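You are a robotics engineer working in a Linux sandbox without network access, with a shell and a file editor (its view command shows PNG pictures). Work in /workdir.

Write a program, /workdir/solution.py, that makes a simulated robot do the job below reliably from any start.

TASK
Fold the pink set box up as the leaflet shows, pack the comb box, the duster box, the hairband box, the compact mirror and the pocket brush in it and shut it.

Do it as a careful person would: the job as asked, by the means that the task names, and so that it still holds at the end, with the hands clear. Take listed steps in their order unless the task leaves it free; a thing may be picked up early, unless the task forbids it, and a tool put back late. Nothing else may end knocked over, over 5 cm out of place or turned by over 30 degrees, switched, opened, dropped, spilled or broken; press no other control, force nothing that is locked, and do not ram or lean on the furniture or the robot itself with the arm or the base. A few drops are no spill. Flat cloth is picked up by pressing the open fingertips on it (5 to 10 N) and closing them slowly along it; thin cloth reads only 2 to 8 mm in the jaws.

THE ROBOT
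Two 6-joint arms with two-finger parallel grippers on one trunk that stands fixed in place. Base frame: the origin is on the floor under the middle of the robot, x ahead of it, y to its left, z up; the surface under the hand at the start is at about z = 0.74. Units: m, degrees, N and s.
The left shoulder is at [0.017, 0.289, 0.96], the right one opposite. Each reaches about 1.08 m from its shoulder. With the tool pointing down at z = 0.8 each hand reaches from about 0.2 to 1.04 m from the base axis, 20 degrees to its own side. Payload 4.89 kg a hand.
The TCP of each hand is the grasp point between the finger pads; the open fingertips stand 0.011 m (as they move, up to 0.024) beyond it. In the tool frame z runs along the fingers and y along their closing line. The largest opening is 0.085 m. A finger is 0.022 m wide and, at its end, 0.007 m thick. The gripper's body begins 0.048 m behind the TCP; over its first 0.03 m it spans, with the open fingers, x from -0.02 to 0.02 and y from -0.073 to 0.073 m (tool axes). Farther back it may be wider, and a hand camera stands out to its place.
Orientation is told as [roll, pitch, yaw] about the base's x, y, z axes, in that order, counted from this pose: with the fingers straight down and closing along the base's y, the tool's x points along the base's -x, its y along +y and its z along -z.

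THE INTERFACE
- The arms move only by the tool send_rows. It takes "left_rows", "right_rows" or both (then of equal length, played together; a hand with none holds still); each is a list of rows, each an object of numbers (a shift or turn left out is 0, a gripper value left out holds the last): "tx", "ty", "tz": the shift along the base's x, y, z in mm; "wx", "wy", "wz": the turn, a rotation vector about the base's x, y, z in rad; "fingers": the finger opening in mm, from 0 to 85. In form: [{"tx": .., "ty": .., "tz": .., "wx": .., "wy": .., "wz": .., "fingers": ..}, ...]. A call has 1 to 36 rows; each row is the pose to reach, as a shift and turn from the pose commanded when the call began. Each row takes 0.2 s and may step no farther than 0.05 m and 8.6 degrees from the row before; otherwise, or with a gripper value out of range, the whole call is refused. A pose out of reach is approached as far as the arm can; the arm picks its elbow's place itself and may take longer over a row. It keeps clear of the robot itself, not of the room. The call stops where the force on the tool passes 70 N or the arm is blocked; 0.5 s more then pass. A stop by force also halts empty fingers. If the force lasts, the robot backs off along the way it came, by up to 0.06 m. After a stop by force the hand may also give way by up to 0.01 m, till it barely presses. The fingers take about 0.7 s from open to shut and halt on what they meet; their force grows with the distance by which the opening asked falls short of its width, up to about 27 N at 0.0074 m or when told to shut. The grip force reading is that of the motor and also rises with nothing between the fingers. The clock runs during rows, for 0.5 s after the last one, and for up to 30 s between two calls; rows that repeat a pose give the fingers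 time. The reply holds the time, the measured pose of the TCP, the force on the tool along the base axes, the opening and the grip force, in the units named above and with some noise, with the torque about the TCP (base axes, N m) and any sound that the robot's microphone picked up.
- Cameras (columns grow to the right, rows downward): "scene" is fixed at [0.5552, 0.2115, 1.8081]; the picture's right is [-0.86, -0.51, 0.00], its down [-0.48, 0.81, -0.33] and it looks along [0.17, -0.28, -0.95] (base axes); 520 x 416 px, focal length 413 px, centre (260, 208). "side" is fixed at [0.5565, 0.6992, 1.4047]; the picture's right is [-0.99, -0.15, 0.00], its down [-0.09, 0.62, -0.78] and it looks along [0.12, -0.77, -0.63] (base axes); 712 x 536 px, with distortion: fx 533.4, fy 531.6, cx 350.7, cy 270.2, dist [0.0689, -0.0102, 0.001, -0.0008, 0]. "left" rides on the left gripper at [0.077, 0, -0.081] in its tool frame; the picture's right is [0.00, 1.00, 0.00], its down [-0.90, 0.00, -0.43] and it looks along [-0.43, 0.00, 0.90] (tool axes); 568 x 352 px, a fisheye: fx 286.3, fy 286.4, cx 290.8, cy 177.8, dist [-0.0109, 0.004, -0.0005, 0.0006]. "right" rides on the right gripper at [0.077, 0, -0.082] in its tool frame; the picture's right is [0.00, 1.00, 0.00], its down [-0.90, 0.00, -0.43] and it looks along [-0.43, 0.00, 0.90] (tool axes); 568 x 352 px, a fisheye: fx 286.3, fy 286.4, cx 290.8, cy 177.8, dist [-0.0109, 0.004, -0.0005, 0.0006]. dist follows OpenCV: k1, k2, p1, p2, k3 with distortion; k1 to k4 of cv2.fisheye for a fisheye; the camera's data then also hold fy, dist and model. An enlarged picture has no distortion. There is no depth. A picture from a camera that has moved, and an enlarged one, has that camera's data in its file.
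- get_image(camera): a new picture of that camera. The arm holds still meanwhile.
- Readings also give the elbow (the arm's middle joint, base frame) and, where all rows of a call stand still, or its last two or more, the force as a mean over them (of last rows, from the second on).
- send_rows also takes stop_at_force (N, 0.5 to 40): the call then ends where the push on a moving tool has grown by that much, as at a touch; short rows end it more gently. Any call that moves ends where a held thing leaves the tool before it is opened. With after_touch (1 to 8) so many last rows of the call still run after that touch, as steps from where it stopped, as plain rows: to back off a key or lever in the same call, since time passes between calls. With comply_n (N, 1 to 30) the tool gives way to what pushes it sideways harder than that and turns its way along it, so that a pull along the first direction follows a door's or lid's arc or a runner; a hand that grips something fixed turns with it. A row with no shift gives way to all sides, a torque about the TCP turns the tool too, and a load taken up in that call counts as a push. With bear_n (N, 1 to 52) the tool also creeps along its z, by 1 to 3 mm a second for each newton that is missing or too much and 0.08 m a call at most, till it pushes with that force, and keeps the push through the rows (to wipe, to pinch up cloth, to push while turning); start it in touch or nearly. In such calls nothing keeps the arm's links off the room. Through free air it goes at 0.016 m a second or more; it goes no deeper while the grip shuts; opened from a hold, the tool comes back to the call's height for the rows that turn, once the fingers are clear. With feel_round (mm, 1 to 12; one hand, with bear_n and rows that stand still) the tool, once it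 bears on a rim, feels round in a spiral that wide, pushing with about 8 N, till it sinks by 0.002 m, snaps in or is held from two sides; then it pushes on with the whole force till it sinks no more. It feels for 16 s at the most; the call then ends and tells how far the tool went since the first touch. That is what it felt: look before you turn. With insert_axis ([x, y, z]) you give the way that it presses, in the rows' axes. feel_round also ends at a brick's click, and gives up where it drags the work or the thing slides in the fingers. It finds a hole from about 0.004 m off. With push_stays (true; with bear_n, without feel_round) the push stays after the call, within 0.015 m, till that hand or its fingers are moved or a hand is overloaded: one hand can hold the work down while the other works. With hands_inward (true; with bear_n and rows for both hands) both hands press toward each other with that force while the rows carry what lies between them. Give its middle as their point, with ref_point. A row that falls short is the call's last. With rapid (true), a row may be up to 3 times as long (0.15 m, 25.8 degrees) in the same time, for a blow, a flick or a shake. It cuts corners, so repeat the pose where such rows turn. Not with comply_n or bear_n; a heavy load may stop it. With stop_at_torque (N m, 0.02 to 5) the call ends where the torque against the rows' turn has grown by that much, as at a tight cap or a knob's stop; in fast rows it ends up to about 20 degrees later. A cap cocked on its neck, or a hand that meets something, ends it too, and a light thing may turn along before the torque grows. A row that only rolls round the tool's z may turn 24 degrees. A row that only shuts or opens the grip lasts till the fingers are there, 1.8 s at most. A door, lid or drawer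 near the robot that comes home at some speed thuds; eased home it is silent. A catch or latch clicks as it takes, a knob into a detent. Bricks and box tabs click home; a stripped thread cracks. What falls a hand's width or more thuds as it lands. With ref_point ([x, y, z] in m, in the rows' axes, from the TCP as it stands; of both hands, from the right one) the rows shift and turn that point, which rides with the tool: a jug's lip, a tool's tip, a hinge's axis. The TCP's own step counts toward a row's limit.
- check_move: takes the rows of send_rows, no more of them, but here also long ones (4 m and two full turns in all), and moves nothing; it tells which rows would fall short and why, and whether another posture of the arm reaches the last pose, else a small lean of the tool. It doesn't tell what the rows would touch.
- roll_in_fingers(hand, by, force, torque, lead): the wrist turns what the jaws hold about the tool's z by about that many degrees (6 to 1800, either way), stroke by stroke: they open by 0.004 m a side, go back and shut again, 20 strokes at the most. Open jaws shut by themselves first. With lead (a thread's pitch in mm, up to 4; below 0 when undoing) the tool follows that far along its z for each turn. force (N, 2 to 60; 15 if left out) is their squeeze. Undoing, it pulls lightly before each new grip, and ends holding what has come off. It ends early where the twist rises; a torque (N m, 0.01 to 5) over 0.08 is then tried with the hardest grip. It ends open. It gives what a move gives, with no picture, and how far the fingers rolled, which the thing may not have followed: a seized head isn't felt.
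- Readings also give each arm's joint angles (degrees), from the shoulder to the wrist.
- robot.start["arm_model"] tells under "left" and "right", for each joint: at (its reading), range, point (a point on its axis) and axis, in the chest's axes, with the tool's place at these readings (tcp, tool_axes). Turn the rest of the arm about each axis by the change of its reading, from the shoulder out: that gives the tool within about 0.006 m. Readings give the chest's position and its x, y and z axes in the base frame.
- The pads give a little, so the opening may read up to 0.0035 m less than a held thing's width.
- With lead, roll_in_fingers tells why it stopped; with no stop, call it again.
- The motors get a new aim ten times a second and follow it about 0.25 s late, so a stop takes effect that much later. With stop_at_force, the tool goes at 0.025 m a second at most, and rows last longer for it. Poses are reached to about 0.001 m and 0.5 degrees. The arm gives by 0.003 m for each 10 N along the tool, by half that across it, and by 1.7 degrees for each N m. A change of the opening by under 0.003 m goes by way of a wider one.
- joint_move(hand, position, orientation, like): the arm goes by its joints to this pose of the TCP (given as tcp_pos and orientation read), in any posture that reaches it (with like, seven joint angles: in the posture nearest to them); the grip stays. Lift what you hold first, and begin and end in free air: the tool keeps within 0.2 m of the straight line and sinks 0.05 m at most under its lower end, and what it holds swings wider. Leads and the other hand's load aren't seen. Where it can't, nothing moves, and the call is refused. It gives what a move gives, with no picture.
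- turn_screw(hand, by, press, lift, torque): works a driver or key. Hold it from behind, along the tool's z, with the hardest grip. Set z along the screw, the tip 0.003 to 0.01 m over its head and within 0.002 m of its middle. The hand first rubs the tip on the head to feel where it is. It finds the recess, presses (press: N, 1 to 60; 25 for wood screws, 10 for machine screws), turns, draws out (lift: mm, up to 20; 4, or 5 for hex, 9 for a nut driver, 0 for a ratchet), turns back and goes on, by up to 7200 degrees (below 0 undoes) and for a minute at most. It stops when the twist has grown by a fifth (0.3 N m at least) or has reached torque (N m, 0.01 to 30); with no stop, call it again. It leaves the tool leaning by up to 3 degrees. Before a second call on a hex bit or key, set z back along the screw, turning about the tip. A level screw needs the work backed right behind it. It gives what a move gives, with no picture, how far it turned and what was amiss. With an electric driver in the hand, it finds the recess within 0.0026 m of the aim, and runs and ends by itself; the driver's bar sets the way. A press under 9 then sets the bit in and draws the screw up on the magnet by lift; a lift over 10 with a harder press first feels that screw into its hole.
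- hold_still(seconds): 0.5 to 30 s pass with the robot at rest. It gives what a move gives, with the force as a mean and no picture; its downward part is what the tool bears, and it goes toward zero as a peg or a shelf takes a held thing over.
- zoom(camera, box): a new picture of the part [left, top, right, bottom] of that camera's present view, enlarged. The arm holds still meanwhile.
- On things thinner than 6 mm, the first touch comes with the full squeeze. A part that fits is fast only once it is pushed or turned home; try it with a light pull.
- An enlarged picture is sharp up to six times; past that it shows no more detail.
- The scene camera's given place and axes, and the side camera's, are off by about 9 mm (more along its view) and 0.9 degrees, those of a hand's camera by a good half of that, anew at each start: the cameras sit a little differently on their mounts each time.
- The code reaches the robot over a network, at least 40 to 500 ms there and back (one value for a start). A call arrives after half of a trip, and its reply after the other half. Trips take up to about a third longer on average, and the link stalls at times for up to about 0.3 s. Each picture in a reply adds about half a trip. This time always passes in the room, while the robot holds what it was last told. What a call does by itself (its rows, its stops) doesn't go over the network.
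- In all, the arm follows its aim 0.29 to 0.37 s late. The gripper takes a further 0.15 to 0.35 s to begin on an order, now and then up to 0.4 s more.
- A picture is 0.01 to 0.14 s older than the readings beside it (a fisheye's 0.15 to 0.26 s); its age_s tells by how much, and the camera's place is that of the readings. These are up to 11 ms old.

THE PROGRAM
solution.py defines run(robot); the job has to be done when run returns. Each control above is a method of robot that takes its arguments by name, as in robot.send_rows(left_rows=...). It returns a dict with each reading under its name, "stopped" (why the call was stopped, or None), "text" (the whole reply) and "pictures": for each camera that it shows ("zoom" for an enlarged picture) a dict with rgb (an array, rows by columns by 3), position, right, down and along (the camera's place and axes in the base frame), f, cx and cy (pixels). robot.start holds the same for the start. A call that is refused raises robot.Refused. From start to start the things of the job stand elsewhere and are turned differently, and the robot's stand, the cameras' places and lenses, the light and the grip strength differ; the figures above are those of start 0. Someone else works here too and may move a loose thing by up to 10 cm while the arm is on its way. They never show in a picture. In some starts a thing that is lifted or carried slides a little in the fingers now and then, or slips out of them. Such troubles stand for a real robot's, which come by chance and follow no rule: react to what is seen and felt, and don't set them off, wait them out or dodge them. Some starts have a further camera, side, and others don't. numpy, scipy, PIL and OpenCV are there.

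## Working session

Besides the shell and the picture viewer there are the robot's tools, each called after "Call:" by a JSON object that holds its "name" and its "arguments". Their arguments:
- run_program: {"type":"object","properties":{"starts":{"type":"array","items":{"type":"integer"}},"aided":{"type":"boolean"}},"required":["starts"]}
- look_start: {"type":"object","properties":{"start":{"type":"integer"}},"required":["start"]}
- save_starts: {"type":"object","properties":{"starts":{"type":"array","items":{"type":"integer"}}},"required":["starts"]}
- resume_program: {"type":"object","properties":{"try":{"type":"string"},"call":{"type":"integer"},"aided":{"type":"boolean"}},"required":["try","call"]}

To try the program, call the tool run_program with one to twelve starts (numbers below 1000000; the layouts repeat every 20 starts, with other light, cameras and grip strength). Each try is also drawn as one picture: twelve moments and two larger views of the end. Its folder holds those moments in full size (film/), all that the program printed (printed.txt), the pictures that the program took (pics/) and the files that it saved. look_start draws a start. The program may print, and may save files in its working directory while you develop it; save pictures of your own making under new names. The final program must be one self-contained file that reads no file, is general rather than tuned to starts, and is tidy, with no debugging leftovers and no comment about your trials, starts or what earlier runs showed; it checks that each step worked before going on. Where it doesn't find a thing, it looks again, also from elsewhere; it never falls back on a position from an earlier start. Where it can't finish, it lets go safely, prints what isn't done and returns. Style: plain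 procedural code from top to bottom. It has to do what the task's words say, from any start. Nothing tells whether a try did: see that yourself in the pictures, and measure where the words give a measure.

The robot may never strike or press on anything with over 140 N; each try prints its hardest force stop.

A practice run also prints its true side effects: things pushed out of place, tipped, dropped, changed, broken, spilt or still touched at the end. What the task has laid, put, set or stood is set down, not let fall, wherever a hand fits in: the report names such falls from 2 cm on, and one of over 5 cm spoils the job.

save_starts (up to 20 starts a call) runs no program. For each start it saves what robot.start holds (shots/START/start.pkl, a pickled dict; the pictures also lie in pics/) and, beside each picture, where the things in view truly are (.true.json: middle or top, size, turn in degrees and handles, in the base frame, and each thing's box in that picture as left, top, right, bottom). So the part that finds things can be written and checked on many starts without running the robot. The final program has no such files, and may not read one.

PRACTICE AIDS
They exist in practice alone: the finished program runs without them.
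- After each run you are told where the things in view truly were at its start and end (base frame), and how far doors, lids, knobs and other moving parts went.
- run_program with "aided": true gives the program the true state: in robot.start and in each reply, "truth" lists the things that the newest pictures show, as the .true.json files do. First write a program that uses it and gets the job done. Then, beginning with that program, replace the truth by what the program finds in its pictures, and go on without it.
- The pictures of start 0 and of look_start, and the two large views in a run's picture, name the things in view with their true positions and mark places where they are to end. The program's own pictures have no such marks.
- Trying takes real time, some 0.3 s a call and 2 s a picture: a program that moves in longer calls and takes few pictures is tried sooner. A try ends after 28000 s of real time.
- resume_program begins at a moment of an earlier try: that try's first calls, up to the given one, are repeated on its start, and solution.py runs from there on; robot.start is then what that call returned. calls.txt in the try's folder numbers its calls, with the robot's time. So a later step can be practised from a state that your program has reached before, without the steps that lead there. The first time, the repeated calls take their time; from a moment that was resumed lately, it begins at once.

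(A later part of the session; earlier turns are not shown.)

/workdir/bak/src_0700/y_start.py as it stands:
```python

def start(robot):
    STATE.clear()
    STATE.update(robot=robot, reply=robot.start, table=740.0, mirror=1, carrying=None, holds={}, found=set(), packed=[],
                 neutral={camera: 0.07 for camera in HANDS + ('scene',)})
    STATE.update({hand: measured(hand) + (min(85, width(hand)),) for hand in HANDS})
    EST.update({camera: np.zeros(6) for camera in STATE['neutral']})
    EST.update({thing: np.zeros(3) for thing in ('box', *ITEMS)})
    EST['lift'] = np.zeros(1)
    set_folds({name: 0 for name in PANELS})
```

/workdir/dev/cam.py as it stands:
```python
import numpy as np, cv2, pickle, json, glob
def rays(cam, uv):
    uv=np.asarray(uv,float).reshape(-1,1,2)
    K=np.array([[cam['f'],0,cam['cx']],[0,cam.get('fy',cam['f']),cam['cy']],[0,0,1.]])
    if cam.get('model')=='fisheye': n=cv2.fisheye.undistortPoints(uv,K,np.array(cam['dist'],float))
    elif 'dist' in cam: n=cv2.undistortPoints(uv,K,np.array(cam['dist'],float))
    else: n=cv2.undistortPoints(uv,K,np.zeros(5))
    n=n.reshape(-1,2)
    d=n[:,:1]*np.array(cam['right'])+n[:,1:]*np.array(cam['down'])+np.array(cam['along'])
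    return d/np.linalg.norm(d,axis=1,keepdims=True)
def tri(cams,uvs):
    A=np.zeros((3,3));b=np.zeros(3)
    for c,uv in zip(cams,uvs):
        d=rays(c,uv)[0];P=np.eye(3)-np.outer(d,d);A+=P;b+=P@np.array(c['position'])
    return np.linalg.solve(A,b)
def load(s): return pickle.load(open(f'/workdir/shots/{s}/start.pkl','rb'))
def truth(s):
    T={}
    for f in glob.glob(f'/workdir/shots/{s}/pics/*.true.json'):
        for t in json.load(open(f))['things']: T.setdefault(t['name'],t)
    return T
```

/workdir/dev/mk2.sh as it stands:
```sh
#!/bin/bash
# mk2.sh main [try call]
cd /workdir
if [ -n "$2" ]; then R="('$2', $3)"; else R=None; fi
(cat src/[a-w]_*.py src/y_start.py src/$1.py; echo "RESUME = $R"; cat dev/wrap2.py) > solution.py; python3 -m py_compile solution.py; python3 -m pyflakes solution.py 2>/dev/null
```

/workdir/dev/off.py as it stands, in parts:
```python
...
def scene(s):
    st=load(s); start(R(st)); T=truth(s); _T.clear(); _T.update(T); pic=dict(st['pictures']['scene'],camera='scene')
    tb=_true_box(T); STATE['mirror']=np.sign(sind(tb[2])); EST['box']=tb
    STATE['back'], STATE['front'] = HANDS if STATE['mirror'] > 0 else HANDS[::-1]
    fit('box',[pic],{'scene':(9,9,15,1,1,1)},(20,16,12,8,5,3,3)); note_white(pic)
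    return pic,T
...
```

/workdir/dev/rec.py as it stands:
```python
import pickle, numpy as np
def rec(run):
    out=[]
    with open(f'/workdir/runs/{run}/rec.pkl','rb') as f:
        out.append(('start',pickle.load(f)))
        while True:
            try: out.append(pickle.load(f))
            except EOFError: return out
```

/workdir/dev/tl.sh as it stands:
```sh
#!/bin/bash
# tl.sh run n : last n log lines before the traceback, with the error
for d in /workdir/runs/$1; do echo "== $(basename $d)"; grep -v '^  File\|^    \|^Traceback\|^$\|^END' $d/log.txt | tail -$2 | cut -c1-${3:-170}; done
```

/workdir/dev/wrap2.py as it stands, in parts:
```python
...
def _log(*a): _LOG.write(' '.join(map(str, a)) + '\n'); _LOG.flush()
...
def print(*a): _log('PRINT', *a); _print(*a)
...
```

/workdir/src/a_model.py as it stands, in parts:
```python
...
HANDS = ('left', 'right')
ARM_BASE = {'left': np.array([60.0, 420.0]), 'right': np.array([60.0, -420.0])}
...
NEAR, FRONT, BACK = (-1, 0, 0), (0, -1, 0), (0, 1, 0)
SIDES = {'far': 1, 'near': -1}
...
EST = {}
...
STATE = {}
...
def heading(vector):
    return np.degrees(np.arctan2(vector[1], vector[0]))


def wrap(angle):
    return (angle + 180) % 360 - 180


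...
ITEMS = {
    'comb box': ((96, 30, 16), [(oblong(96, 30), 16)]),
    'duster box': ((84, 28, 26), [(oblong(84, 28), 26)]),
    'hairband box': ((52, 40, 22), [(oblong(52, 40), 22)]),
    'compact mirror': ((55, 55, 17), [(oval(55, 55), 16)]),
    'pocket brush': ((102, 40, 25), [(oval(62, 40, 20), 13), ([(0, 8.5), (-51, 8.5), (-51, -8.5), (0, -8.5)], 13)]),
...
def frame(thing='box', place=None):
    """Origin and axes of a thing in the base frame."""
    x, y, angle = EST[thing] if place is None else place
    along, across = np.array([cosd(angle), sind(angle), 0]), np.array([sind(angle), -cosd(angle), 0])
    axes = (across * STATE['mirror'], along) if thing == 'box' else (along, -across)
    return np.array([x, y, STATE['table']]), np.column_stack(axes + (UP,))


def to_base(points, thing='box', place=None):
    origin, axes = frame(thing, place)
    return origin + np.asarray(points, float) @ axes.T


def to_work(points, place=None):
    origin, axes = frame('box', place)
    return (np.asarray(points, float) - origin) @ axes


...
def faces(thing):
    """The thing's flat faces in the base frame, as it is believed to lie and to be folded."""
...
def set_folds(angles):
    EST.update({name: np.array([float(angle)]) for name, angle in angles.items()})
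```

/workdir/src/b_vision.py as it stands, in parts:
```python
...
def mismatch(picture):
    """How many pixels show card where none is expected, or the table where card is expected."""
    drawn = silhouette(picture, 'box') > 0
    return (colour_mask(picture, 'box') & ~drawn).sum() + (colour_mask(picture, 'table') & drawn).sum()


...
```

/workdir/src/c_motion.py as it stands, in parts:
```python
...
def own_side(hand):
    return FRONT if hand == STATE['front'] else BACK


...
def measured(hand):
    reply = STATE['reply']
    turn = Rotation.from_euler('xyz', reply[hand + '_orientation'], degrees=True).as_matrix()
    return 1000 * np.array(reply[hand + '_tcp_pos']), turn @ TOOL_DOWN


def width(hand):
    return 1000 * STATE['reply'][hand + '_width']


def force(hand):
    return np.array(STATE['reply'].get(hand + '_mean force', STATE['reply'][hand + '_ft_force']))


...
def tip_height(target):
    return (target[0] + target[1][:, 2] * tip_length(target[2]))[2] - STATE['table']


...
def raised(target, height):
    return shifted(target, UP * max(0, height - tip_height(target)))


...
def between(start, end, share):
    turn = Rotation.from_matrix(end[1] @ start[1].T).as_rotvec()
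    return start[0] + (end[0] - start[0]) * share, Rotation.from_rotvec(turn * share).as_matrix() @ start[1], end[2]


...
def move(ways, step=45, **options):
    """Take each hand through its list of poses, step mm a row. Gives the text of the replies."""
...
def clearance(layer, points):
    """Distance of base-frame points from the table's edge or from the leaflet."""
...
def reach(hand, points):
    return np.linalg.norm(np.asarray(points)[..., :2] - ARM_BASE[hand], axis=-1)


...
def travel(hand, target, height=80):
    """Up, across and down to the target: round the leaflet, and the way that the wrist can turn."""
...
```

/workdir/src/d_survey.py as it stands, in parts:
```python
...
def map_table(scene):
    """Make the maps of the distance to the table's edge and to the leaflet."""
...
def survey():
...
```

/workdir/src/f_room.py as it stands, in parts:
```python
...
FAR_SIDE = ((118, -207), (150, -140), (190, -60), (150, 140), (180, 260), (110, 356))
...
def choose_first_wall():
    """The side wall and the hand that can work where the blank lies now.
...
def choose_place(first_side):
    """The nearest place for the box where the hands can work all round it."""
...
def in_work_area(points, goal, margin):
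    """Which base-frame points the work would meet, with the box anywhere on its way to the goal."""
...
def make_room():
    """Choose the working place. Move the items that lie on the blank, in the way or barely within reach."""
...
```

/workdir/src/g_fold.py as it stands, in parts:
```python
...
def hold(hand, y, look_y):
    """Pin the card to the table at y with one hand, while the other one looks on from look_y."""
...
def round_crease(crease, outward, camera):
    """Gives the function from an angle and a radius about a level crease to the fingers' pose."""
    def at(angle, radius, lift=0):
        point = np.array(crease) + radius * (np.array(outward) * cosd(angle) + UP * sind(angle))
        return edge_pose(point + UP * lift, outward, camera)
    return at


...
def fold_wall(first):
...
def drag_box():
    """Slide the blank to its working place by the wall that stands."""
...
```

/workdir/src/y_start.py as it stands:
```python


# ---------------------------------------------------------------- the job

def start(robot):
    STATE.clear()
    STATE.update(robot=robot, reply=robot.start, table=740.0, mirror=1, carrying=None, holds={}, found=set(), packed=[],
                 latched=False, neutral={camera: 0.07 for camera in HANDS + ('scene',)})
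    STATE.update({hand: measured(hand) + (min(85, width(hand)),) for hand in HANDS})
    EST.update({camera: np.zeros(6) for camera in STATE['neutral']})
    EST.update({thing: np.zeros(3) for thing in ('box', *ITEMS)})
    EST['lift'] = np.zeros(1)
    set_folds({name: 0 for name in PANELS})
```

```bash
cd /workdir && cat > src/x_slide.py <<'E'


def run(robot):
    start(robot)
    survey(); make_room(); fold_wall(True); drag_box()
    hand = STATE['back']
    res = {}
    wing = 'pink set box ' + ('left' if STATE['mirror'] > 0 else 'right') + ' lid wing'
    at, L = round_crease((-102.5, 260, 0), (-1, 0, 0), NEAR), 45.5
    _log('reach', reach(hand, at(0, L + 6)[0]))
    V = [(1, 0), (1.5, 0), (2, 0), (1.5, 1.0)]
    for k in range(48):
        v = V[k % len(V)]
        tag = ''
        try:
            if k % 12 == 0:
                STATE['holds'].clear()
                move({h: [raised(STATE[h], 50)] for h in HANDS})
            hold(STATE['front'], 150, 290)
            move({hand: (travel(hand, at(0, L + 6, 40)) if tip_height(STATE[hand]) > 30 else []) + [at(0, L + 6, z) for z in (8, 2, v[1], v[1])]})
            move({hand: [at(0, L + 6, v[1])] * 3 + [at(0, L - 4, v[1])] * 3}, step=2.5, bear_n=v[0])
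            f = frame()[1].T @ force(hand)
            tag = f"{-f[0]:.0f}/{f[2]:.0f}/{tip_height(measured(hand) + (0,)):.1f}"
            move({hand: [at(8 * i * 53 / L, L - 4 - 0.4 * i, -1) for i in (1, 2, 2)]})
            tag += f"/a{_T.get(wing, {}).get('now', -9):.0f}"
            move({hand: [at(10, L, 0), at(0, L + 6, 3), at(0, L + 6, 12), at(0, L + 6, 12)]})
            tag += f"/d{(measured(hand)[0] - STATE[hand][0])[2]:.1f}"
            STATE[hand] = between(STATE[hand], measured(hand) + (0,), 0.7)
        except Failed as e:
            tag += 'SPIKE' if 'limit' in str(e) else 'X' + str(e)[:12]
            STATE['holds'].clear()
            move({h: [raised(STATE[h], 50)] for h in HANDS})
        res.setdefault(v, []).append(tag)
    for v in res: _log('RES', v, *res[v])
E
dev/mk2.sh x_slide
```

```text
(no output)
```

Call:
{"name": "run_program", "arguments": {"starts": [21,1,22,39], "aided": true}}

```text
start 21: the program ran to its end; ended at 103 s after 46 calls; force stops 0; side effects: travel box is still touched; picture: runs/041_start21/film.png
truly, at the start (base frame, m): pink set box middle [0.612, -0.014, 0.741], turned 177.0 degrees; comb box middle [0.514, -0.47, 0.748], turned -163.0 degrees; pink set box inside top [0.612, -0.016, 0.742], turned 177.0 degrees; duster box middle [0.833, -0.181, 0.753], turned 12.0 degrees; hairband box middle [0.549, -0.372, 0.752], turned 141.0 degrees; compact mirror middle [0.539, 0.407, 0.748], turned 50.0 degrees; pocket brush middle [0.712, 0.349, 0.752], turned -75.0 degrees; pink set box lid flap middle [0.594, -0.335, 0.741], turned to -0.0 degrees (shut 90.0, open 0.0); pink set box left lid wing middle [0.722, -0.242, 0.741], turned to 0.0 degrees (shut 90.0, open 0.0); pink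 set box lid middle [0.599, -0.232, 0.741], turned to -0.0 degrees (shut 90.0, open 0.0); pink set box inner wall middle [0.621, 0.152, 0.741], turned to -0.0 degrees (shut 90.0, open 0.0); pink set box wall top middle [0.62, 0.125, 0.741], turned to -0.0 degrees (shut 90.0, open 0.0); pink set box left back ear middle [0.737, -0.132, 0.741], turned to 0.0 degrees (shut 90.0, open 0.0); pink set box front wall middle [0.618, 0.096, 0.741], turned to -0.0 degrees (shut 90.0, open 0.0); pink set box right front ear middle [0.486, 0.104, 0.741], turned to -0.0 degrees (shut 90.0, open 0.0); pink set box right lid wing middle [0.476, -0.228, 0.741], turned to 0.0 degrees (shut 90.0, open 0.0)
truly, at the end (base frame, m): pink set box middle [0.616, -0.015, 0.741], turned 175.0 degrees; comb box middle [0.514, -0.47, 0.748], turned -163.0 degrees; pink set box inside top [0.616, -0.016, 0.742], turned 175.0 degrees; duster box middle [0.833, -0.181, 0.753], turned 12.0 degrees; hairband box middle [0.639, -0.472, 0.751], turned 140.0 degrees; compact mirror middle [0.539, 0.407, 0.748], turned 50.0 degrees; pocket brush middle [0.712, 0.349, 0.752], turned -75.0 degrees; pink set box back wall middle [0.607, -0.125, 0.741], turned to 0.1 degrees (shut 90.0, open 0.0); pink set box left back ear middle [0.738, -0.136, 0.742], turned to 1.4 degrees (shut 90.0, open 0.0); pink set box right back ear middle [0.476, -0.113, 0.744], turned to 0.8 degrees (shut 90.0, open 0.0); pink set box lid middle [0.597, -0.231, 0.741], turned to -0.1 degrees (shut 90.0, open 0.0); pink set box left side middle [0.748, -0.026, 0.741], turned to 0.1 degrees (shut 90.0, open 0.0); pink set box right side middle [0.485, -0.003, 0.744], turned to 7.1 degrees (shut 90.0, open 0.0); pink set box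 front wall middle [0.626, 0.096, 0.741], turned to -0.0 degrees (shut 90.0, open 0.0); pink set box left lid wing middle [0.72, -0.246, 0.741], turned to 0.0 degrees (shut 90.0, open 0.0); pink set box right lid wing middle [0.475, -0.224, 0.741], turned to 0.0 degrees (shut 90.0, open 0.0)
truly, parts that move: pink set box lid flap turns from 90 (shut) to 0 (open) degrees: -0 at the start, -0 to -0 on the way, -0 at the end; pink set box left lid wing turns from 90 (shut) to 0 (open) degrees: 0 at the start, 0 to 0 on the way, 0 at the end; pink set box lid turns from 90 (shut) to 0 (open) degrees: -0 at the start, -0.1 to -0 on the way, -0.1 at the end; pink set box inner wall turns from 90 (shut) to 0 (open) degrees: -0 at the start, -0 to -0 on the way, -0 at the end; pink set box wall top turns from 90 (shut) to 0 (open) degrees: -0 at the start, -0 to -0 on the way, -0 at the end; pink set box left back ear turns from 90 (shut) to 0 (open) degrees: 0 at the start, 0 to 1.5 on the way, 1.4 at the end; pink set box front wall turns from 90 (shut) to 0 (open) degrees: -0 at the start, -0 to -0 on the way, -0 at the end; pink set box right front ear turns from 90 (shut) to 0 (open) degrees: -0 at the start, -0 to -0 on the way, 0 at the end
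CRASH

start 1: the program ran to its end; ended at 548 s after 273 calls; force stops 6, the hardest at 70 N; side effects: travel box lid is still touched; picture: runs/041_start1/film.png
truly, at the start (base frame, m): pink set box middle [0.612, -0.014, 0.741], turned 177.0 degrees; comb box middle [0.514, -0.47, 0.748], turned -163.0 degrees; pink set box inside top [0.612, -0.016, 0.742], turned 177.0 degrees; duster box middle [0.833, -0.181, 0.753], turned 12.0 degrees; hairband box middle [0.549, -0.372, 0.752], turned 141.0 degrees; compact mirror middle [0.539, 0.407, 0.748], turned 50.0 degrees; pocket brush middle [0.712, 0.349, 0.752], turned -75.0 degrees; pink set box right front ear middle [0.486, 0.104, 0.741], turned to -0.0 degrees (shut 90.0, open 0.0); pink set box inner wall middle [0.621, 0.152, 0.741], turned to -0.0 degrees (shut 90.0, open 0.0); pink set box wall top middle [0.62, 0.125, 0.741], turned to -0.0 degrees (shut 90.0, open 0.0); pink set box front wall middle [0.618, 0.096, 0.741], turned to -0.0 degrees (shut 90.0, open 0.0); pink set box right lid wing middle [0.476, -0.228, 0.741], turned to 0.0 degrees (shut 90.0, open 0.0); pink set box lid middle [0.599, -0.232, 0.741], turned to -0.0 degrees (shut 90.0, open 0.0); pink set box right back ear middle [0.474, -0.117, 0.741], turned to 0.0 degrees (shut 90.0, open 0.0); pink set box back wall middle [0.605, -0.125, 0.741], turned to -0.0 degrees (shut 90.0, open 0.0); pink set box right side middle [0.48, -0.007, 0.741], turned to 0.0 degrees (shut 90.0, open 0.0)
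truly, at the end (base frame, m): pink set box middle [0.556, -0.018, 0.741], turned -178.0 degrees; comb box middle [0.514, -0.47, 0.748], turned -163.0 degrees; pink set box inside top [0.556, -0.019, 0.742], turned -178.0 degrees; duster box middle [0.833, -0.181, 0.753], turned 12.0 degrees; hairband box middle [0.628, -0.473, 0.751], turned 141.0 degrees; compact mirror middle [0.539, 0.407, 0.748], turned 50.0 degrees; pocket brush middle [0.712, 0.349, 0.752], turned -75.0 degrees; pink set box back wall middle [0.56, -0.128, 0.741], turned to -0.1 degrees (shut 90.0, open 0.0); pink set box right lid wing middle [0.44, -0.243, 0.741], turned to 0.4 degrees (shut 90.0, open 0.0); pink set box lid middle [0.563, -0.235, 0.741], turned to 0.1 degrees (shut 90.0, open 0.0); pink set box right back ear middle [0.447, -0.131, 0.766], turned to -11.6 degrees (shut 90.0, open 0.0); pink set box left back ear middle [0.691, -0.123, 0.741], turned to 0.1 degrees (shut 90.0, open 0.0); pink set box left lid wing middle [0.686, -0.235, 0.741], turned to 0.6 degrees (shut 90.0, open 0.0); pink set box lid flap middle [0.566, -0.338, 0.741], turned to -0.0 degrees (shut 90.0, open 0.0); pink set box right side middle [0.449, -0.021, 0.767], turned to 87.7 degrees (shut 90.0, open 0.0); pink set box left side middle [0.688, -0.013, 0.741], turned to 0.0 degrees (shut 90.0, open 0.0)
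truly, parts that move: pink set box right front ear turns from 90 (shut) to 0 (open) degrees: -0 at the start, -27.7 to -0 on the way, -11.7 at the end; pink set box inner wall turns from 90 (shut) to 0 (open) degrees: -0 at the start, -0 to -0 on the way, -0 at the end; pink set box wall top turns from 90 (shut) to 0 (open) degrees: -0 at the start, -0 to -0 on the way, 0 at the end; pink set box front wall turns from 90 (shut) to 0 (open) degrees: -0 at the start, -0 to -0 on the way, 0 at the end; pink set box right lid wing turns from 90 (shut) to 0 (open) degrees: 0 at the start, 0 to 13.8 on the way, 0.4 at the end; pink set box lid turns from 90 (shut) to 0 (open) degrees: -0 at the start, -0.2 to 2.7 on the way, 0.1 at the end; pink set box right back ear turns from 90 (shut) to 0 (open) degrees: 0 at the start, -27.7 to 0.3 on the way, -11.6 at the end; pink set box back wall turns from 90 (shut) to 0 (open) degrees: -0 at the start, -0.1 to 0.2 on the way, -0.1 at the end

start 22: the program ran to its end; ended at 504 s after 267 calls; force stops 0; side effects: travel box lid is still touched; picture: runs/041_start22/film.png
truly, at the start (base frame, m): pink set box middle [0.545, -0.058, 0.741], turned 171.0 degrees; comb box middle [0.464, -0.305, 0.75], turned 27.0 degrees; pink set box inside top [0.544, -0.059, 0.742], turned 171.0 degrees; duster box middle [0.616, -0.368, 0.755], turned 150.0 degrees; hairband box middle [0.711, -0.495, 0.751], turned 52.0 degrees; compact mirror middle [0.488, 0.253, 0.748], turned 101.0 degrees; pocket brush middle [0.747, 0.332, 0.752], turned 139.0 degrees; pink set box inner wall middle [0.571, 0.107, 0.741], turned to 0.0 degrees (shut 90.0, open 0.0); pink set box wall top middle [0.566, 0.08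, 0.741], turned to 0.0 degrees (shut 90.0, open 0.0); pink set box front wall middle [0.562, 0.052, 0.741], turned to -0.0 degrees (shut 90.0, open 0.0); pink set box left front ear middle [0.692, 0.032, 0.741], turned to 0.0 degrees (shut 90.0, open 0.0); pink set box lid flap middle [0.494, -0.374, 0.741], turned to 0.0 degrees (shut 90.0, open 0.0); pink set box left lid wing middle [0.632, -0.296, 0.741], turned to -0.0 degrees (shut 90.0, open 0.0); pink set box right front ear middle [0.432, 0.073, 0.741], turned to -0.0 degrees (shut 90.0, open 0.0); pink set box lid middle [0.511, -0.273, 0.741], turned to -0.0 degrees (shut 90.0, open 0.0); pink set box left side middle [0.675, -0.078, 0.741], turned to 0.0 degrees (shut 90.0, open 0.0)
truly, at the end (base frame, m): pink set box middle [0.547, -0.063, 0.741], turned 176.0 degrees; comb box middle [0.463, -0.503, 0.748], turned 27.0 degrees; pink set box inside top [0.547, -0.064, 0.742], turned 176.0 degrees; duster box middle [0.585, -0.497, 0.753], turned 151.0 degrees; hairband box middle [0.711, -0.495, 0.751], turned 52.0 degrees; compact mirror middle [0.488, 0.253, 0.748], turned 101.0 degrees; pocket brush middle [0.747, 0.332, 0.752], turned 139.0 degrees; pink set box back wall middle [0.54, -0.173, 0.741], turned to -0.1 degrees (shut 90.0, open 0.0); pink set box right lid wing middle [0.409, -0.275, 0.741], turned to 0.7 degrees (shut 90.0, open 0.0); pink set box lid middle [0.532, -0.28, 0.741], turned to 0.1 degrees (shut 90.0, open 0.0); pink set box right back ear middle [0.426, -0.163, 0.767], turned to -16.4 degrees (shut 90.0, open 0.0); pink set box left back ear middle [0.671, -0.181, 0.741], turned to 0.0 degrees (shut 90.0, open 0.0); pink set box left lid wing middle [0.655, -0.292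, 0.741], turned to 0.6 degrees (shut 90.0, open 0.0); pink set box lid flap middle [0.525, -0.383, 0.741], turned to 0.3 degrees (shut 90.0, open 0.0); pink set box right side middle [0.441, -0.055, 0.767], turned to 88.9 degrees (shut 90.0, open 0.0); pink set box left side middle [0.679, -0.072, 0.741], turned to 0.0 degrees (shut 90.0, open 0.0)
truly, parts that move: pink set box inner wall turns from 90 (shut) to 0 (open) degrees: 0 at the start, 0 to 0 on the way, -0 at the end; pink set box wall top turns from 90 (shut) to 0 (open) degrees: 0 at the start, 0 to 0 on the way, -0 at the end; pink set box front wall turns from 90 (shut) to 0 (open) degrees: -0 at the start, -0 to 0.1 on the way, 0.1 at the end; pink set box left front ear turns from 90 (shut) to 0 (open) degrees: 0 at the start, 0 to 0.1 on the way, 0.1 at the end; pink set box lid flap turns from 90 (shut) to 0 (open) degrees: 0 at the start, 0 to 0.4 on the way, 0.3 at the end; pink set box left lid wing turns from 90 (shut) to 0 (open) degrees: -0 at the start, -0 to 0.7 on the way, 0.6 at the end; pink set box right front ear turns from 90 (shut) to 0 (open) degrees: -0 at the start, -37.1 to 0.1 on the way, -16.5 at the end; pink set box lid turns from 90 (shut) to 0 (open) degrees: -0 at the start, -0 to 4 on the way, 0.1 at the end

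start 39: the program ran to its end; ended at 518 s after 282 calls; force stops 1, the hardest at 70 N; side effects: travel box lid is still touched; picture: runs/041_start39/film.png
truly, at the start (base frame, m): pink set box middle [0.637, -0.007, 0.741], turned 161.0 degrees; comb box middle [0.483, -0.323, 0.75], turned 76.0 degrees; pink set box inside top [0.637, -0.008, 0.742], turned 161.0 degrees; duster box middle [0.861, -0.296, 0.753], turned -124.0 degrees; hairband box middle [0.686, -0.383, 0.751], turned 170.0 degrees; compact mirror middle [0.614, 0.354, 0.748], turned -129.0 degrees; pocket brush middle [0.834, 0.357, 0.752], turned 129.0 degrees; pink set box left lid wing middle [0.682, -0.256, 0.741], turned to 0.0 degrees (shut 90.0, open 0.0); pink set box lid flap middle [0.534, -0.311, 0.741], turned to -0.0 degrees (shut 90.0, open 0.0); pink set box lid middle [0.567, -0.213, 0.741], turned to -0.0 degrees (shut 90.0, open 0.0); pink set box left back ear middle [0.726, -0.154, 0.741], turned to 0.0 degrees (shut 90.0, open 0.0); pink set box inner wall middle [0.691, 0.151, 0.741], turned to -0.0 degrees (shut 90.0, open 0.0); pink set box right front ear middle [0.549, 0.141, 0.741], turned to -0.0 degrees (shut 90.0, open 0.0); pink set box wall top middle [0.682, 0.125, 0.741], turned to -0.0 degrees (shut 90.0, open 0.0); pink set box front wall middle [0.673, 0.098, 0.741], turned to -0.0 degrees (shut 90.0, open 0.0); pink set box back wall middle [0.602, -0.112, 0.741], turned to -0.0 degrees (shut 90.0, open 0.0)
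truly, at the end (base frame, m): pink set box middle [0.602, -0.009, 0.741], turned 176.0 degrees; comb box middle [0.484, -0.453, 0.748], turned 77.0 degrees; pink set box inside top [0.602, -0.01, 0.742], turned 176.0 degrees; duster box middle [0.861, -0.296, 0.753], turned -124.0 degrees; hairband box middle [0.725, -0.433, 0.751], turned 170.0 degrees; compact mirror middle [0.614, 0.354, 0.748], turned -129.0 degrees; pocket brush middle [0.834, 0.357, 0.752], turned 129.0 degrees; pink set box back wall middle [0.593, -0.119, 0.741], turned to -0.1 degrees (shut 90.0, open 0.0); pink set box right lid wing middle [0.462, -0.22, 0.742], turned to 3.9 degrees (shut 90.0, open 0.0); pink set box lid middle [0.585, -0.226, 0.741], turned to 0.1 degrees (shut 90.0, open 0.0); pink set box right back ear middle [0.479, -0.108, 0.767], turned to -17.5 degrees (shut 90.0, open 0.0); pink set box left back ear middle [0.725, -0.128, 0.741], turned to 0.4 degrees (shut 90.0, open 0.0); pink set box left lid wing middle [0.708, -0.239, 0.741], turned to 0.6 degrees (shut 90.0, open 0.0); pink set box lid flap middle [0.578, -0.328, 0.741], turned to 0.0 degrees (shut 90.0, open 0.0); pink set box right side middle [0.496, -0.001, 0.767], turned to 89.2 degrees (shut 90.0, open 0.0); pink set box left side middle [0.734, -0.019, 0.741], turned to 0.0 degrees (shut 90.0, open 0.0)
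truly, parts that move: pink set box left lid wing turns from 90 (shut) to 0 (open) degrees: 0 at the start, 0 to 0.6 on the way, 0.6 at the end; pink set box lid flap turns from 90 (shut) to 0 (open) degrees: -0 at the start, -0.1 to -0 on the way, 0 at the end; pink set box lid turns from 90 (shut) to 0 (open) degrees: -0 at the start, -0.1 to 2.7 on the way, 0.1 at the end; pink set box left back ear turns from 90 (shut) to 0 (open) degrees: 0 at the start, 0 to 0.6 on the way, 0.4 at the end; pink set box inner wall turns from 90 (shut) to 0 (open) degrees: -0 at the start, -0 to -0 on the way, 0 at the end; pink set box right front ear turns from 90 (shut) to 0 (open) degrees: -0 at the start, -39.8 to -0 on the way, -17.7 at the end; pink set box wall top turns from 90 (shut) to 0 (open) degrees: -0 at the start, -0 to -0 on the way, 0 at the end; pink set box front wall turns from 90 (shut) to 0 (open) degrees: -0 at the start, -0 to 0.3 on the way, 0.3 at the end
```

```bash
cd /workdir; for s in 1 22 39; do grep "RES\|^reach" runs/041_start$s/log.txt | cut -c1-420; echo; done; dev/tl.sh 041_start21 10
```

```text
reach 353.8721811489437
RES (1, 0) 8/2/-0.1/a10/d-0.3 4/2/0.0/a8/d0.1 SPIKE 9/3/-0.2/a12/d1.0 0/-0/0.0/a10/d-0.3 0/1/0.1/a1/d0.1 8/2/-0.2/a13/d0.3 0/0/-0.2/a8/d-0.6 -0/0/0.2/a9/d-0.5 8/2/-0.1/a13/d0.4 9/3/0.0/a14/d0.4 8/2/-0.1/a13/d0.7
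RES (1.5, 0) 6/3/-0.1/a9/d-1.5 2/2/-0.3/a7/d-0.9 8/2/-0.2/a12/d0.3 5/2/-0.1/a12/d-0.3 2/1/0.0/a10/d0.0 0/2/-0.2/a2/d0.2 4/2/0.0/a11/d0.1 0/1/-0.1/a1/d0.0 1/1/0.0/a9/d-0.8 6/2/0.0/a12/d0.0 6/2/0.0/a13/d-0.5 5/2/-0.1/a13/d0.2
RES (2, 0) 5/2/0.0/a9/d-0.5 -0/-0/0.0/a1/d-0.6 4/2/0.1/a10/d-0.2 2/1/0.0/a10/d-0.4 1/2/-0.2/a2/d-0.2 0/2/-0.4/a8/d-0.8 3/2/-0.2/a12/d0.1 1/2/-0.3/a2/d0.1 SPIKE SPIKE 4/2/-0.3/a13/d0.3 5/2/-0.2/a12/d-0.5
RES (1.5, 1.0) 4/3/-0.1/a7/d-1.2 0/1/0.0/a5/d-2.0 4/2/-0.1/a9/d-1.4 0/1/-0.2/a1/d-1.3 1/2/-0.2/a2/d-1.3 0/1/-0.1/a10/d-1.1 3/1/-0.1/a10/d-0.5 1/1/-0.1/a9/d-1.7 SPIKE SPIKE SPIKE 6/2/-0.2/a13/d-0.5

reach 315.21507588344446
RES (1, 0) 10/2/-2.7/a14/d-3.0 -0/-0/-4.9/a6/d-4.7 0/0/-5.3/a6/d-6.5 11/2/-5.2/a14/d-5.9 7/2/-3.9/a14/d-2.8 0/-0/-6.8/a6/d-5.6 6/1/-4.0/a8/d-3.8 2/1/-5.5/a6/d-4.8 -0/0/-5.1/a6/d-5.2 8/2/-3.1/a13/d-3.1 1/1/-4.9/a10/d-4.6 -0/0/-4.8/a10/d-4.2
RES (1.5, 0) 3/1/-3.3/a12/d-3.0 2/0/-5.8/a11/d-3.6 -0/-0/-4.4/a5/d-5.1 6/2/-4.8/a14/d-5.3 1/0/-5.1/a12/d-6.2 -0/0/-6.5/a6/d-7.1 11/4/-4.4/a13/d-3.5 5/2/-6.8/a7/d-7.3 3/1/-5.1/a8/d-6.4 6/3/-3.9/a13/d-4.0 0/0/-5.8/a7/d-5.1 -0/0/-5.9/a7/d-6.1
RES (2, 0) -0/0/-5.5/a8/d-6.6 2/1/-8.7/a11/d-9.4 0/1/-6.1/a6/d-6.5 5/3/-5.9/a12/d-6.1 1/0/-7.2/a9/d-7.4 0/0/-7.1/a9/d-6.8 10/3/-5.8/a12/d-6.0 0/0/-7.9/a7/d-8.1 3/1/-6.3/a7/d-6.5 -0/-0/-7.7/a11/d-5.9 2/1/-6.7/a10/d-7.7 -0/0/-6.3/a5/d-5.7
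RES (1.5, 1.0) -0/0/-4.5/a6/d-4.1 2/1/-5.0/a9/d-6.0 0/0/-4.5/a6/d-6.3 3/1/-4.8/a10/d-6.9 0/-0/-4.9/a11/d-6.1 -0/-0/-5.2/a5/d-5.5 4/2/-4.1/a8/d-5.2 1/0/-4.3/a6/d-5.8 2/0/-5.4/a6/d-7.1 2/1/-6.4/a13/d-7.7 2/1/-4.6/a11/d-5.6 2/0/-5.1/a12/d-8.0

reach 389.0690985704432
RES (1, 0) 7/2/0.2/a12/d0.1 2/1/-0.1/a8/d-0.5 4/2/0.0/a12/d-0.5 9/3/0.0/a12/d0.6 3/1/0.0/a9/d0.2 2/-0/-0.1/a8/d-0.8 11/3/0.1/a15/d0.5 3/2/-0.2/a12/d0.2 2/1/0.0/a11/d0.4 9/3/-0.2/a15/d0.4 6/2/0.0/a15/d0.5 3/2/-0.1/a16/d-0.3
RES (1.5, 0) 10/3/0.0/a14/d-0.2 5/2/-0.1/a12/d0.0 3/2/0.0/a11/d-1.6 7/2/0.0/a10/d0.4 2/1/-0.2/a8/d-1.2 1/1/-0.1/a1/d-0.5 4/2/-0.1/a12/d-0.1 3/3/0.1/a12/d-0.4 2/3/0.0/a10/d-1.1 7/3/-0.1/a15/d0.0 2/0/0.0/a14/d-0.5 1/1/0.0/a15/d-0.2
RES (2, 0) 7/3/-0.2/a13/d0.2 5/4/-0.1/a11/d-0.1 4/3/-0.1/a11/d-0.2 7/2/-0.1/a12/d-0.3 3/2/-0.1/a7/d-0.1 2/1/-0.1/a9/d0.3 4/3/0.0/a11/d0.0 2/3/-0.2/a8/d-1.6 2/2/-0.1/a10/d-0.8 3/2/0.0/a13/d0.1 5/2/-0.2/a16/d0.4 3/2/-0.2/a17/d-0.8
RES (1.5, 1.0) 4/1/0.0/a11/d-1.1 3/2/-0.2/a10/d-1.0 SPIKE 4/2/-0.1/a11/d-0.1 3/2/0.0/a8/d-2.3 2/1/0.0/a10/d-0.4 2/0/0.0/a12/d-1.3 1/1/0.0/a12/d-1.9 0/1/-0.1/a2/d-0.7 4/2/-0.2/a14/d-0.5 2/1/-0.1/a16/d-1.3 0/1/-0.1/a12/d-2.5

== 041_start21
[41] catch_edge t=86.2 F(-10,6,7) B(-2,-2,17) 
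[42] overfold t=90.0 B(1,-2,16) Ns=7 Fbe=2
[43] overfold t=96.7 B(1,-2,16) 
[44] overfold t=98.3 B(2,-1,16) 
[45] look t=102.3 B(1,-1,17) 
[46] look pic left 
   > box True sup=0.66 [617. -16. -95.] err=(0.8,0.9,-0.02)
   > seen near wall 5.0
   > box True sup=0.97 [617. -16. -95.] err=(0.9,0.9,0.03) near wall=8 near front ear=-6 near back ear=-3
<run_path>.Failed: the near wall stands at only 8 degrees
```

```bash
cd /workdir && cat dev/t7.py dev/ed.py; cat > dev/t19.py <<'E'
exec(open('/workdir/dev/off.py').read())
for s in range(20):
    pic,T=scene(s); map_table(pic)
    for n in ITEMS:
        EST[n]=np.array([*(1000*np.array(T[n]['centre'][:2])),T[n]['yaw']]) if n in T else np.array([0,0,0.])
    side,hand=choose_first_wall(); g=choose_place(side)
    def info(h,p,place=None):
        q=to_base((*p,0),'box',place); push=frame('box',place)[1][:,0]*-np.sign(p[0])
        return f"{reach(h,q):.0f}/{abs(wrap(heading(q[:2]-ARM_BASE[h])-heading(push))):.0f}/e{clearance('edge',q):.0f}"
    first=info(hand,(175*SIDES[side],60*own_side(hand)[1]))
    moved=[n[:4] for n in ITEMS if in_work_area(np.vstack(faces(n)),g,0).any()]
    print(s,EST['box'].round(0),'->',g.round(0),side,'F' if hand==STATE['front'] else 'B',first,'| wall',info(STATE['front'],(-175,-60),g) if side=='far' else '','| wing',info(STATE['back'],(-165,260),g),'| leaf',round(float(clearance('leaflet',to_base([(x,y,0) for x,y in FAR_SIDE],'box',g)).min())),moved)
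E
python3 dev/t19.py
```

```text
exec(open('/workdir/dev/off.py').read())
ims=[]
for s in range(20):
    pic,T=scene(s)
    for n in ITEMS:
        if n in T: EST[n]=np.array([T[n]['centre'][0]*1000,T[n]['centre'][1]*1000,T[n]['yaw']])
    map_table(pic); t=time.time(); fw=choose_first_wall(); g=choose_place(fw[0]); t=time.time()-t
    e=[clearance('edge',to_base((-158,y,0))).round() for y in (-60,-20,20,60)]
    mv=[]
    for n in ITEMS:
        far=min(reach(h,EST[n]) for h in HANDS)
        if far>895 or in_work_area(np.vstack(faces(n)),g,0).any():
            gr=plan_grip(n)
            try: p=free_spot(n,gr[0],g); mv.append(f"{n[:4]} r{far:.0f} d{np.linalg.norm(p[:2]-EST[n][:2]):.0f}"+(f" ang{wrap(2*(EST[n][2]-heading(EST[n][:2]-ARM_BASE[gr[0]])))/2:.0f}" if far>895 else '')); EST[n]=p
            except Failed: mv.append(n[:4]+' NONE')
    rr=max(reach(STATE[r],to_base([(x,y,0) for x,y in P],'box',g)).max() for r,P in REACHED.items())
    print(s,fw[0],"F" if fw[1]==STATE["front"] else "B",EST['box'].round(),(g-EST['box']).round(),f"r{rr:.0f} leaf{clearance('leaflet',to_base([(x,y,0) for x,y in FAR_SIDE],'box',g)).min():.0f} on{clearance('edge',to_base([(x,y,0) for x,y in ON_TABLE],'box',g)).min():.0f}",'edge',*e,mv)
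print(t)
def sub(p,old,new):
    p='/workdir/'+p; s=open(p).read(); assert s.count(old)==1,(p,old,s.count(old)); open(p,'w').write(s.replace(old,new))
def cut(p,a,b,new):
    p='/workdir/'+p; s=open(p).read(); i=s.index(a); j=s.index(b,i) if b else len(s); open(p,'w').write(s[:i]+new+s[j:])
0 [ 710.   -4. -118.] -> [690.   1. -90.] near F 598/1/e84 | wall  | wing 492/19/e30 | leaf 75 ['dust']
1 [612. -14. -93.] -> [552. -14. -93.] near F 527/41/e100 | wall  | wing 349/30/e27 | leaf 30 ['hair']
2 [545. -58. -99.] -> [545. -58. -99.] near B 448/57/e-37 | wall  | wing 310/34/e-59 | leaf 98 ['comb', 'dust']
3 [669. -48.  82.] -> [649. -48.  90.] near F 544/46/e92 | wall  | wing 472/26/e89 | leaf 32 []
4 [ 636. -210.  100.] -> [ 611. -190.  100.] near F 431/6/e79 | wall  | wing 514/58/e8 | leaf 60 ['dust']
5 [ 707. -225.  113.] -> [ 642. -165.  105.] near F 515/15/e75 | wall  | wing 518/62/e-85 | leaf 124 ['pock']
6 [ 652.   89. -120.] -> [ 637.   89. -105.] near F 508/8/e86 | wall  | wing 461/56/e-40 | leaf 60 ['comp']
7 [619. -37. -69.] -> [604. -37. -75.] near F 596/72/e40 | wall  | wing 461/4/e117 | leaf 33 ['dust', 'hair']
8 [ 571.  -67. -107.] -> [ 571.  -67. -105.] near F 523/30/e25 | wall  | wing 319/42/e-56 | leaf 60 ['hair']
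9 [ 782.  119. -103.] -> [ 687.  109. -103.] near F 601/7/e80 | wall  | wing 514/50/e-81 | leaf 119 ['hair']
10 [ 690. -173.  104.] -> [ 660. -143.  104.] near F 497/3/e45 | wall  | wing 515/57/e-59 | leaf 71 ['dust']
11 [ 679.  159. -108.] -> [ 669.  134. -102.] near F 495/1/e87 | wall  | wing 517/52/e9 | leaf 53 []
12 [ 742.   52. -103.] -> [687.  72. -99.] near F 590/14/e40 | wall  | wing 497/41/e-67 | leaf 98 ['comp']
13 [ 645.   51. -115.] -> [640.  46. -87.] near B 634/76/e-69 | wall  | wing 472/22/e-50 | leaf 28 ['dust', 'comp']
14 [641. -34. -99.] -> [651. -34. -96.] near F 556/32/e-74 | wall  | wing 425/26/e-51 | leaf 84 ['comb']
15 [ 581.   11. -126.] -> [ 581.   11. -105.] near F 489/5/e81 | wall  | wing 369/52/e-45 | leaf 47 ['hair']
16 [634. -65. -85.] -> [599. -70. -85.] near F 590/53/e65 | wall  | wing 403/7/e61 | leaf 30 ['dust']
17 [ 723. -200.  104.] -> [ 663. -140.  104.] near F 521/0/e72 | wall  | wing 515/56/e-59 | leaf 103 ['comp', 'pock']
18 [ 688.  -38. -119.] -> [663. -33. -93.] near F 598/3/e120 | wall  | wing 446/21/e40 | leaf 34 ['dust']
19 [ 637.   -7. -109.] -> [ 527.  -62. -102.] near F 533/17/e96 | wall  | wing 287/41/e-88 | leaf 31 ['comb', 'hair']
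```

```bash
cd /workdir && sed -n 341,400p runs/039_start39/log.txt | cut -c1-210 | grep -v "search\|pic scene"; cat > dev/t20.py <<'E'
exec(open('/workdir/dev/off.py').read())
import re,itertools
for s in (22,39,37,27,43,44,46,48,50,51,54):
    r=f'039_start{s}'; Rr=rec(r); L=open(f'/workdir/runs/{r}/log.txt').read()
    pic=at(Rr,int(re.findall(r'\[(\d+)\] raise_lid pic',L)[0])); res=[]
    t=time.time()
    for w,l in itertools.product(range(0,31,3),range(-3,34,3)):
        set_folds({'back wall':w,'lid':l}); res.append((int(mismatch(pic)),w,l))
    res.sort(); print(s,res[:3],'best with wall<=6',min(x for x in res if x[1]<=6),'wall>=15',min(x for x in res if x[1]>=15),round(time.time()-t,1))
E
python3 dev/t20.py
```

```text
   > seen back wall 18.0
[253] shut_lid t=543.1 F(-1,-1,6) 
[254] shut_lid t=543.9 F(0,-1,4) 
[255] shut_lid t=549.0 F(-0,-0,5) lid=108 Nw=113 Fw=105
[256] shut_lid t=550.5 
[257] shut_lid t=552.8 lid=124 Nw=108
[258] shut_lid t=554.2 
[259] shut_lid t=555.7 
[260] shut_lid t=556.8 B(-1,-2,12) Nw=115 Fw=112
[261] shut_lid t=557.8 B(-3,-2,20) wt=80 iw=99 lid=126 Nw=118 Fw=118
[262] shut_lid t=559.3 B(1,-2,6) wt=50 fw=88 iw=93
[263] shut_lid t=561.1 F(1,-4,-0) B(-3,27,39) wt=46 iw=112 flap=48 Fw=126 Nw=126
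[264] shut_lid t=569.7 F(1,-5,-0) B(-2,22,39) iw=114 flap=55
[265] shut_lid t=571.8 flap=58 wt=45 lid=80 iw=90 Nw=92 Fw=93
[266] look t=574.4 
[267] look pic left 
   > box True sup=0.71 [612.  -2. -98.] err=(-1.6,-0.8,0.34)
[268] park t=578.4 
[269] shut_lid t=581.1 lid=46 flap=56 bw=5 Fbe=148 Nbe=153 Ns=87 Fs=87
[270] shut_lid pic right 
   > seen lid 42.0
PRINT Trying to shut the lid: the lid did not stay shut
[271] let_go t=582.7 
[272] withdraw t=583.8 flap=49 lid=44
[273] park t=587.2 
   > box False sup=0.49 [612.  -2. -98.] err=(-1.6,-1.0,0.27)
[278] look_for t=591.7 
[279] look_for pic left 
[280] park t=594.8 
[281] look_for t=598.5 lid=48 bw=8
[282] look_for pic right 
[283] park t=601.6 
   > revised {'base': 0, 'front wall': 90, 'wall top': 90, 'inner wall': 90, 'back wall': 88, 'lid': 42, 'flap': 86, 'far wall': 89, 'far front ear': 90, 'far back ear': 90, 'far wing': 92, 'near wall': 88, 'ne
   > box False sup=0.00 [1173.  425. -162.] err=(-231.1,-666.2,-63.73)
[284] look t=608.4 right hand out of reach, approached as far as the arm can: row 23 (row 23: joint 3 at its  
PRINT Trying to shut the lid: a pose was out of reach
[285] let_go t=609.9 
[286] withdraw t=610.8 right hand out of reach, approached as far as the arm can: row 1 (row 1: joint 3 at its en 
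PRINT Trying to shut the lid: a pose was out of reach
[287] let_go t=612.3 
[288] withdraw t=613.2 right hand out of reach, approached as far as the arm can: row 1 (row 1: joint 3 at its en 
PRINT Trying to shut the lid: a pose was out of reach
PRINT Not done: shut the lid
[289] let_go t=614.6 
[290] withdraw t=615.5 right hand out of reach, approached as far as the arm can: row 1 (row 1: joint 3 at its en 
PRINT The hands could not be taken aside: a pose was out of reach
END real 1311
22 [(7608, 3, 24), (7640, 12, 12), (7721, 24, -3)] best with wall<=6 (7608, 3, 24) wall>=15 (7721, 24, -3) 0.2
39 [(3862, 6, 21), (3925, 15, 9), (4146, 3, 24)] best with wall<=6 (3862, 6, 21) wall>=15 (3925, 15, 9) 0.2
37 [(7086, 21, 0), (7272, 12, 12), (7433, 24, -3)] best with wall<=6 (7634, 3, 24) wall>=15 (7086, 21, 0) 0.2
27 [(5551, 21, 0), (5698, 12, 12), (5738, 18, 3)] best with wall<=6 (5938, 0, 27) wall>=15 (5551, 21, 0) 0.2
43 [(16297, 21, 0), (16390, 12, 12), (16439, 24, -3)] best with wall<=6 (16535, 3, 24) wall>=15 (16297, 21, 0) 0.2
44 [(11510, 24, 0), (11570, 15, 12), (11667, 21, 3)] best with wall<=6 (11754, 3, 27) wall>=15 (11510, 24, 0) 0.2
46 [(4007, 18, 6), (4031, 9, 18), (4246, 15, 9)] best with wall<=6 (4324, 6, 21) wall>=15 (4007, 18, 6) 0.2
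48 [(5003, 21, 0), (5079, 24, -3), (5155, 12, 12)] best with wall<=6 (5343, 3, 24) wall>=15 (5003, 21, 0) 0.2
50 [(6736, 18, 6), (6952, 24, -3), (7050, 9, 18)] best with wall<=6 (7209, 6, 21) wall>=15 (6736, 18, 6) 0.2
51 [(11770, 21, 0), (11905, 12, 12), (12138, 24, -3)] best with wall<=6 (12225, 3, 24) wall>=15 (11770, 21, 0) 0.2
54 [(5312, 18, 6), (5391, 24, -3), (5500, 15, 9)] best with wall<=6 (5596, 6, 21) wall>=15 (5312, 18, 6) 0.2
```

```bash
cd /workdir && grep -l TILT runs/03[5-9]_*/log.txt; grep -h TILT runs/03[5-9]_*/log.txt | head -12 | cut -c1-150; grep -n "set_down\|slide\|carry\|let_go\|brush" runs/035_start0/log.txt | tail -12 | cut -c1-170
```

```text
runs/035_start0/log.txt
   > search pocket brush sup=0.59 [651. -63.  -6.] err=(0.1,2.3,0.3) TILT=106
   > pocket brush sup=0.59 [651. -63.  -6.] err=(0.1,2.3,0.3) TILT=106 
233:[189] set_down t=474.5 
234:[190] set_down pic left 
238:   > pocket brush sup=0.89 [649. 298. -64.] err=(-0.8,0.7,2.2) 
241:   > pocket brush sup=0.92 [648. 297. -66.] err=(-0.5,-0.7,-0.2) 
245:[198] carry t=491.1 w=40.0 
248:[200] set_down t=492.9 w=40.0 
249:[201] set_down t=496.8 w=40.0 stopped in row 16 (left hand): the force on the tool changed by as much as was asked; the  
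250:[202] let_go t=498.5 
251:[203] set_down t=500.6 
252:[204] set_down pic left 
253:   > search pocket brush sup=0.59 [651. -63.  -6.] err=(0.1,2.3,0.3) TILT=106
254:   > pocket brush sup=0.59 [651. -63.  -6.] err=(0.1,2.3,0.3) TILT=106 
```

```bash
cd /workdir && python3 - <<'E'
exec(open('/workdir/dev/off.py').read())
for r,ids,p in (('035_start0',range(198,205),199),):
    Rr=rec(r); at(Rr,p)
    for i in ids:
        x=Rr[i][1]; T={t['name']:t for t in x.get('truth',[])}; b=T.get('pocket brush')
        if 'left_tcp_pos' in x:
            STATE['reply']=x; print(i,to_work(measured('left')[0]).round(1),round(width('left'),1),(frame()[1].T@force('left')).round(1),end=' ')
        print(b and (to_work(1000*np.array(b['centre'])).round(1),b['tilt']),[ (k,T.get('pink set box '+k,{}).get('now')) for k in ('right back ear','left back ear')])
E
grep -h "set_down t.*stopped" runs/039_start37/log.txt | cut -c1-80 | tail -5
```

```text
198 [-19.1  43.9  97.4] 40.0 [-0.1  0.5 -0.3] (array([-36.8,  42.8,  83.9]), 0) [('right back ear', 91.8), ('left back ear', 89.8)]
(array([-36.8,  42.8,  83.9]), 0) [('right back ear', 91.8), ('left back ear', 89.8)]
200 [-18.2  43.4  97. ] 40.0 [-0.4 -0.3 -0.6] (array([-35.8,  42.8,  83.9]), 0) [('right back ear', 91.8), ('left back ear', 89.8)]
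201 [-18.   43.6  44.1] 40.0 [1. 1. 2.] (array([-34.8,  42.8,  30.9]), 0) [('right back ear', 91.8), ('left back ear', 89.8)]
202 [-18.   43.6  44.1] 47.6 [0.  0.2 0.2] (array([-34.9,  47.8,  29.9]), 22) [('right back ear', 91.8), ('left back ear', 89.8)]
203 [-17.5  44.  120.2] 47.6 [-0.2 -0.1  0.1] (array([-41.1,  68.7,  17.9]), 106) [('right back ear', 91.8), ('left back ear', 89.8)]
(array([-41.1,  68.7,  17.9]), 106) [('right back ear', 91.8), ('left back ear', 89.8)]
[178] set_down t=423.3 w=29.8 stopped in row 19 (right hand): the force on the t
[192] set_down t=449.1 w=27.4 stopped in row 19 (right hand): the force on the t
[206] set_down t=476.3 w=39.2 stopped in row 19 (right hand): the force on the t
[221] set_down t=507.4 w=55.0 stopped in row 19 (left hand): the force on the to
[235] set_down t=533.8 w=40.1 stopped in row 18 (left hand): the force on the to
```

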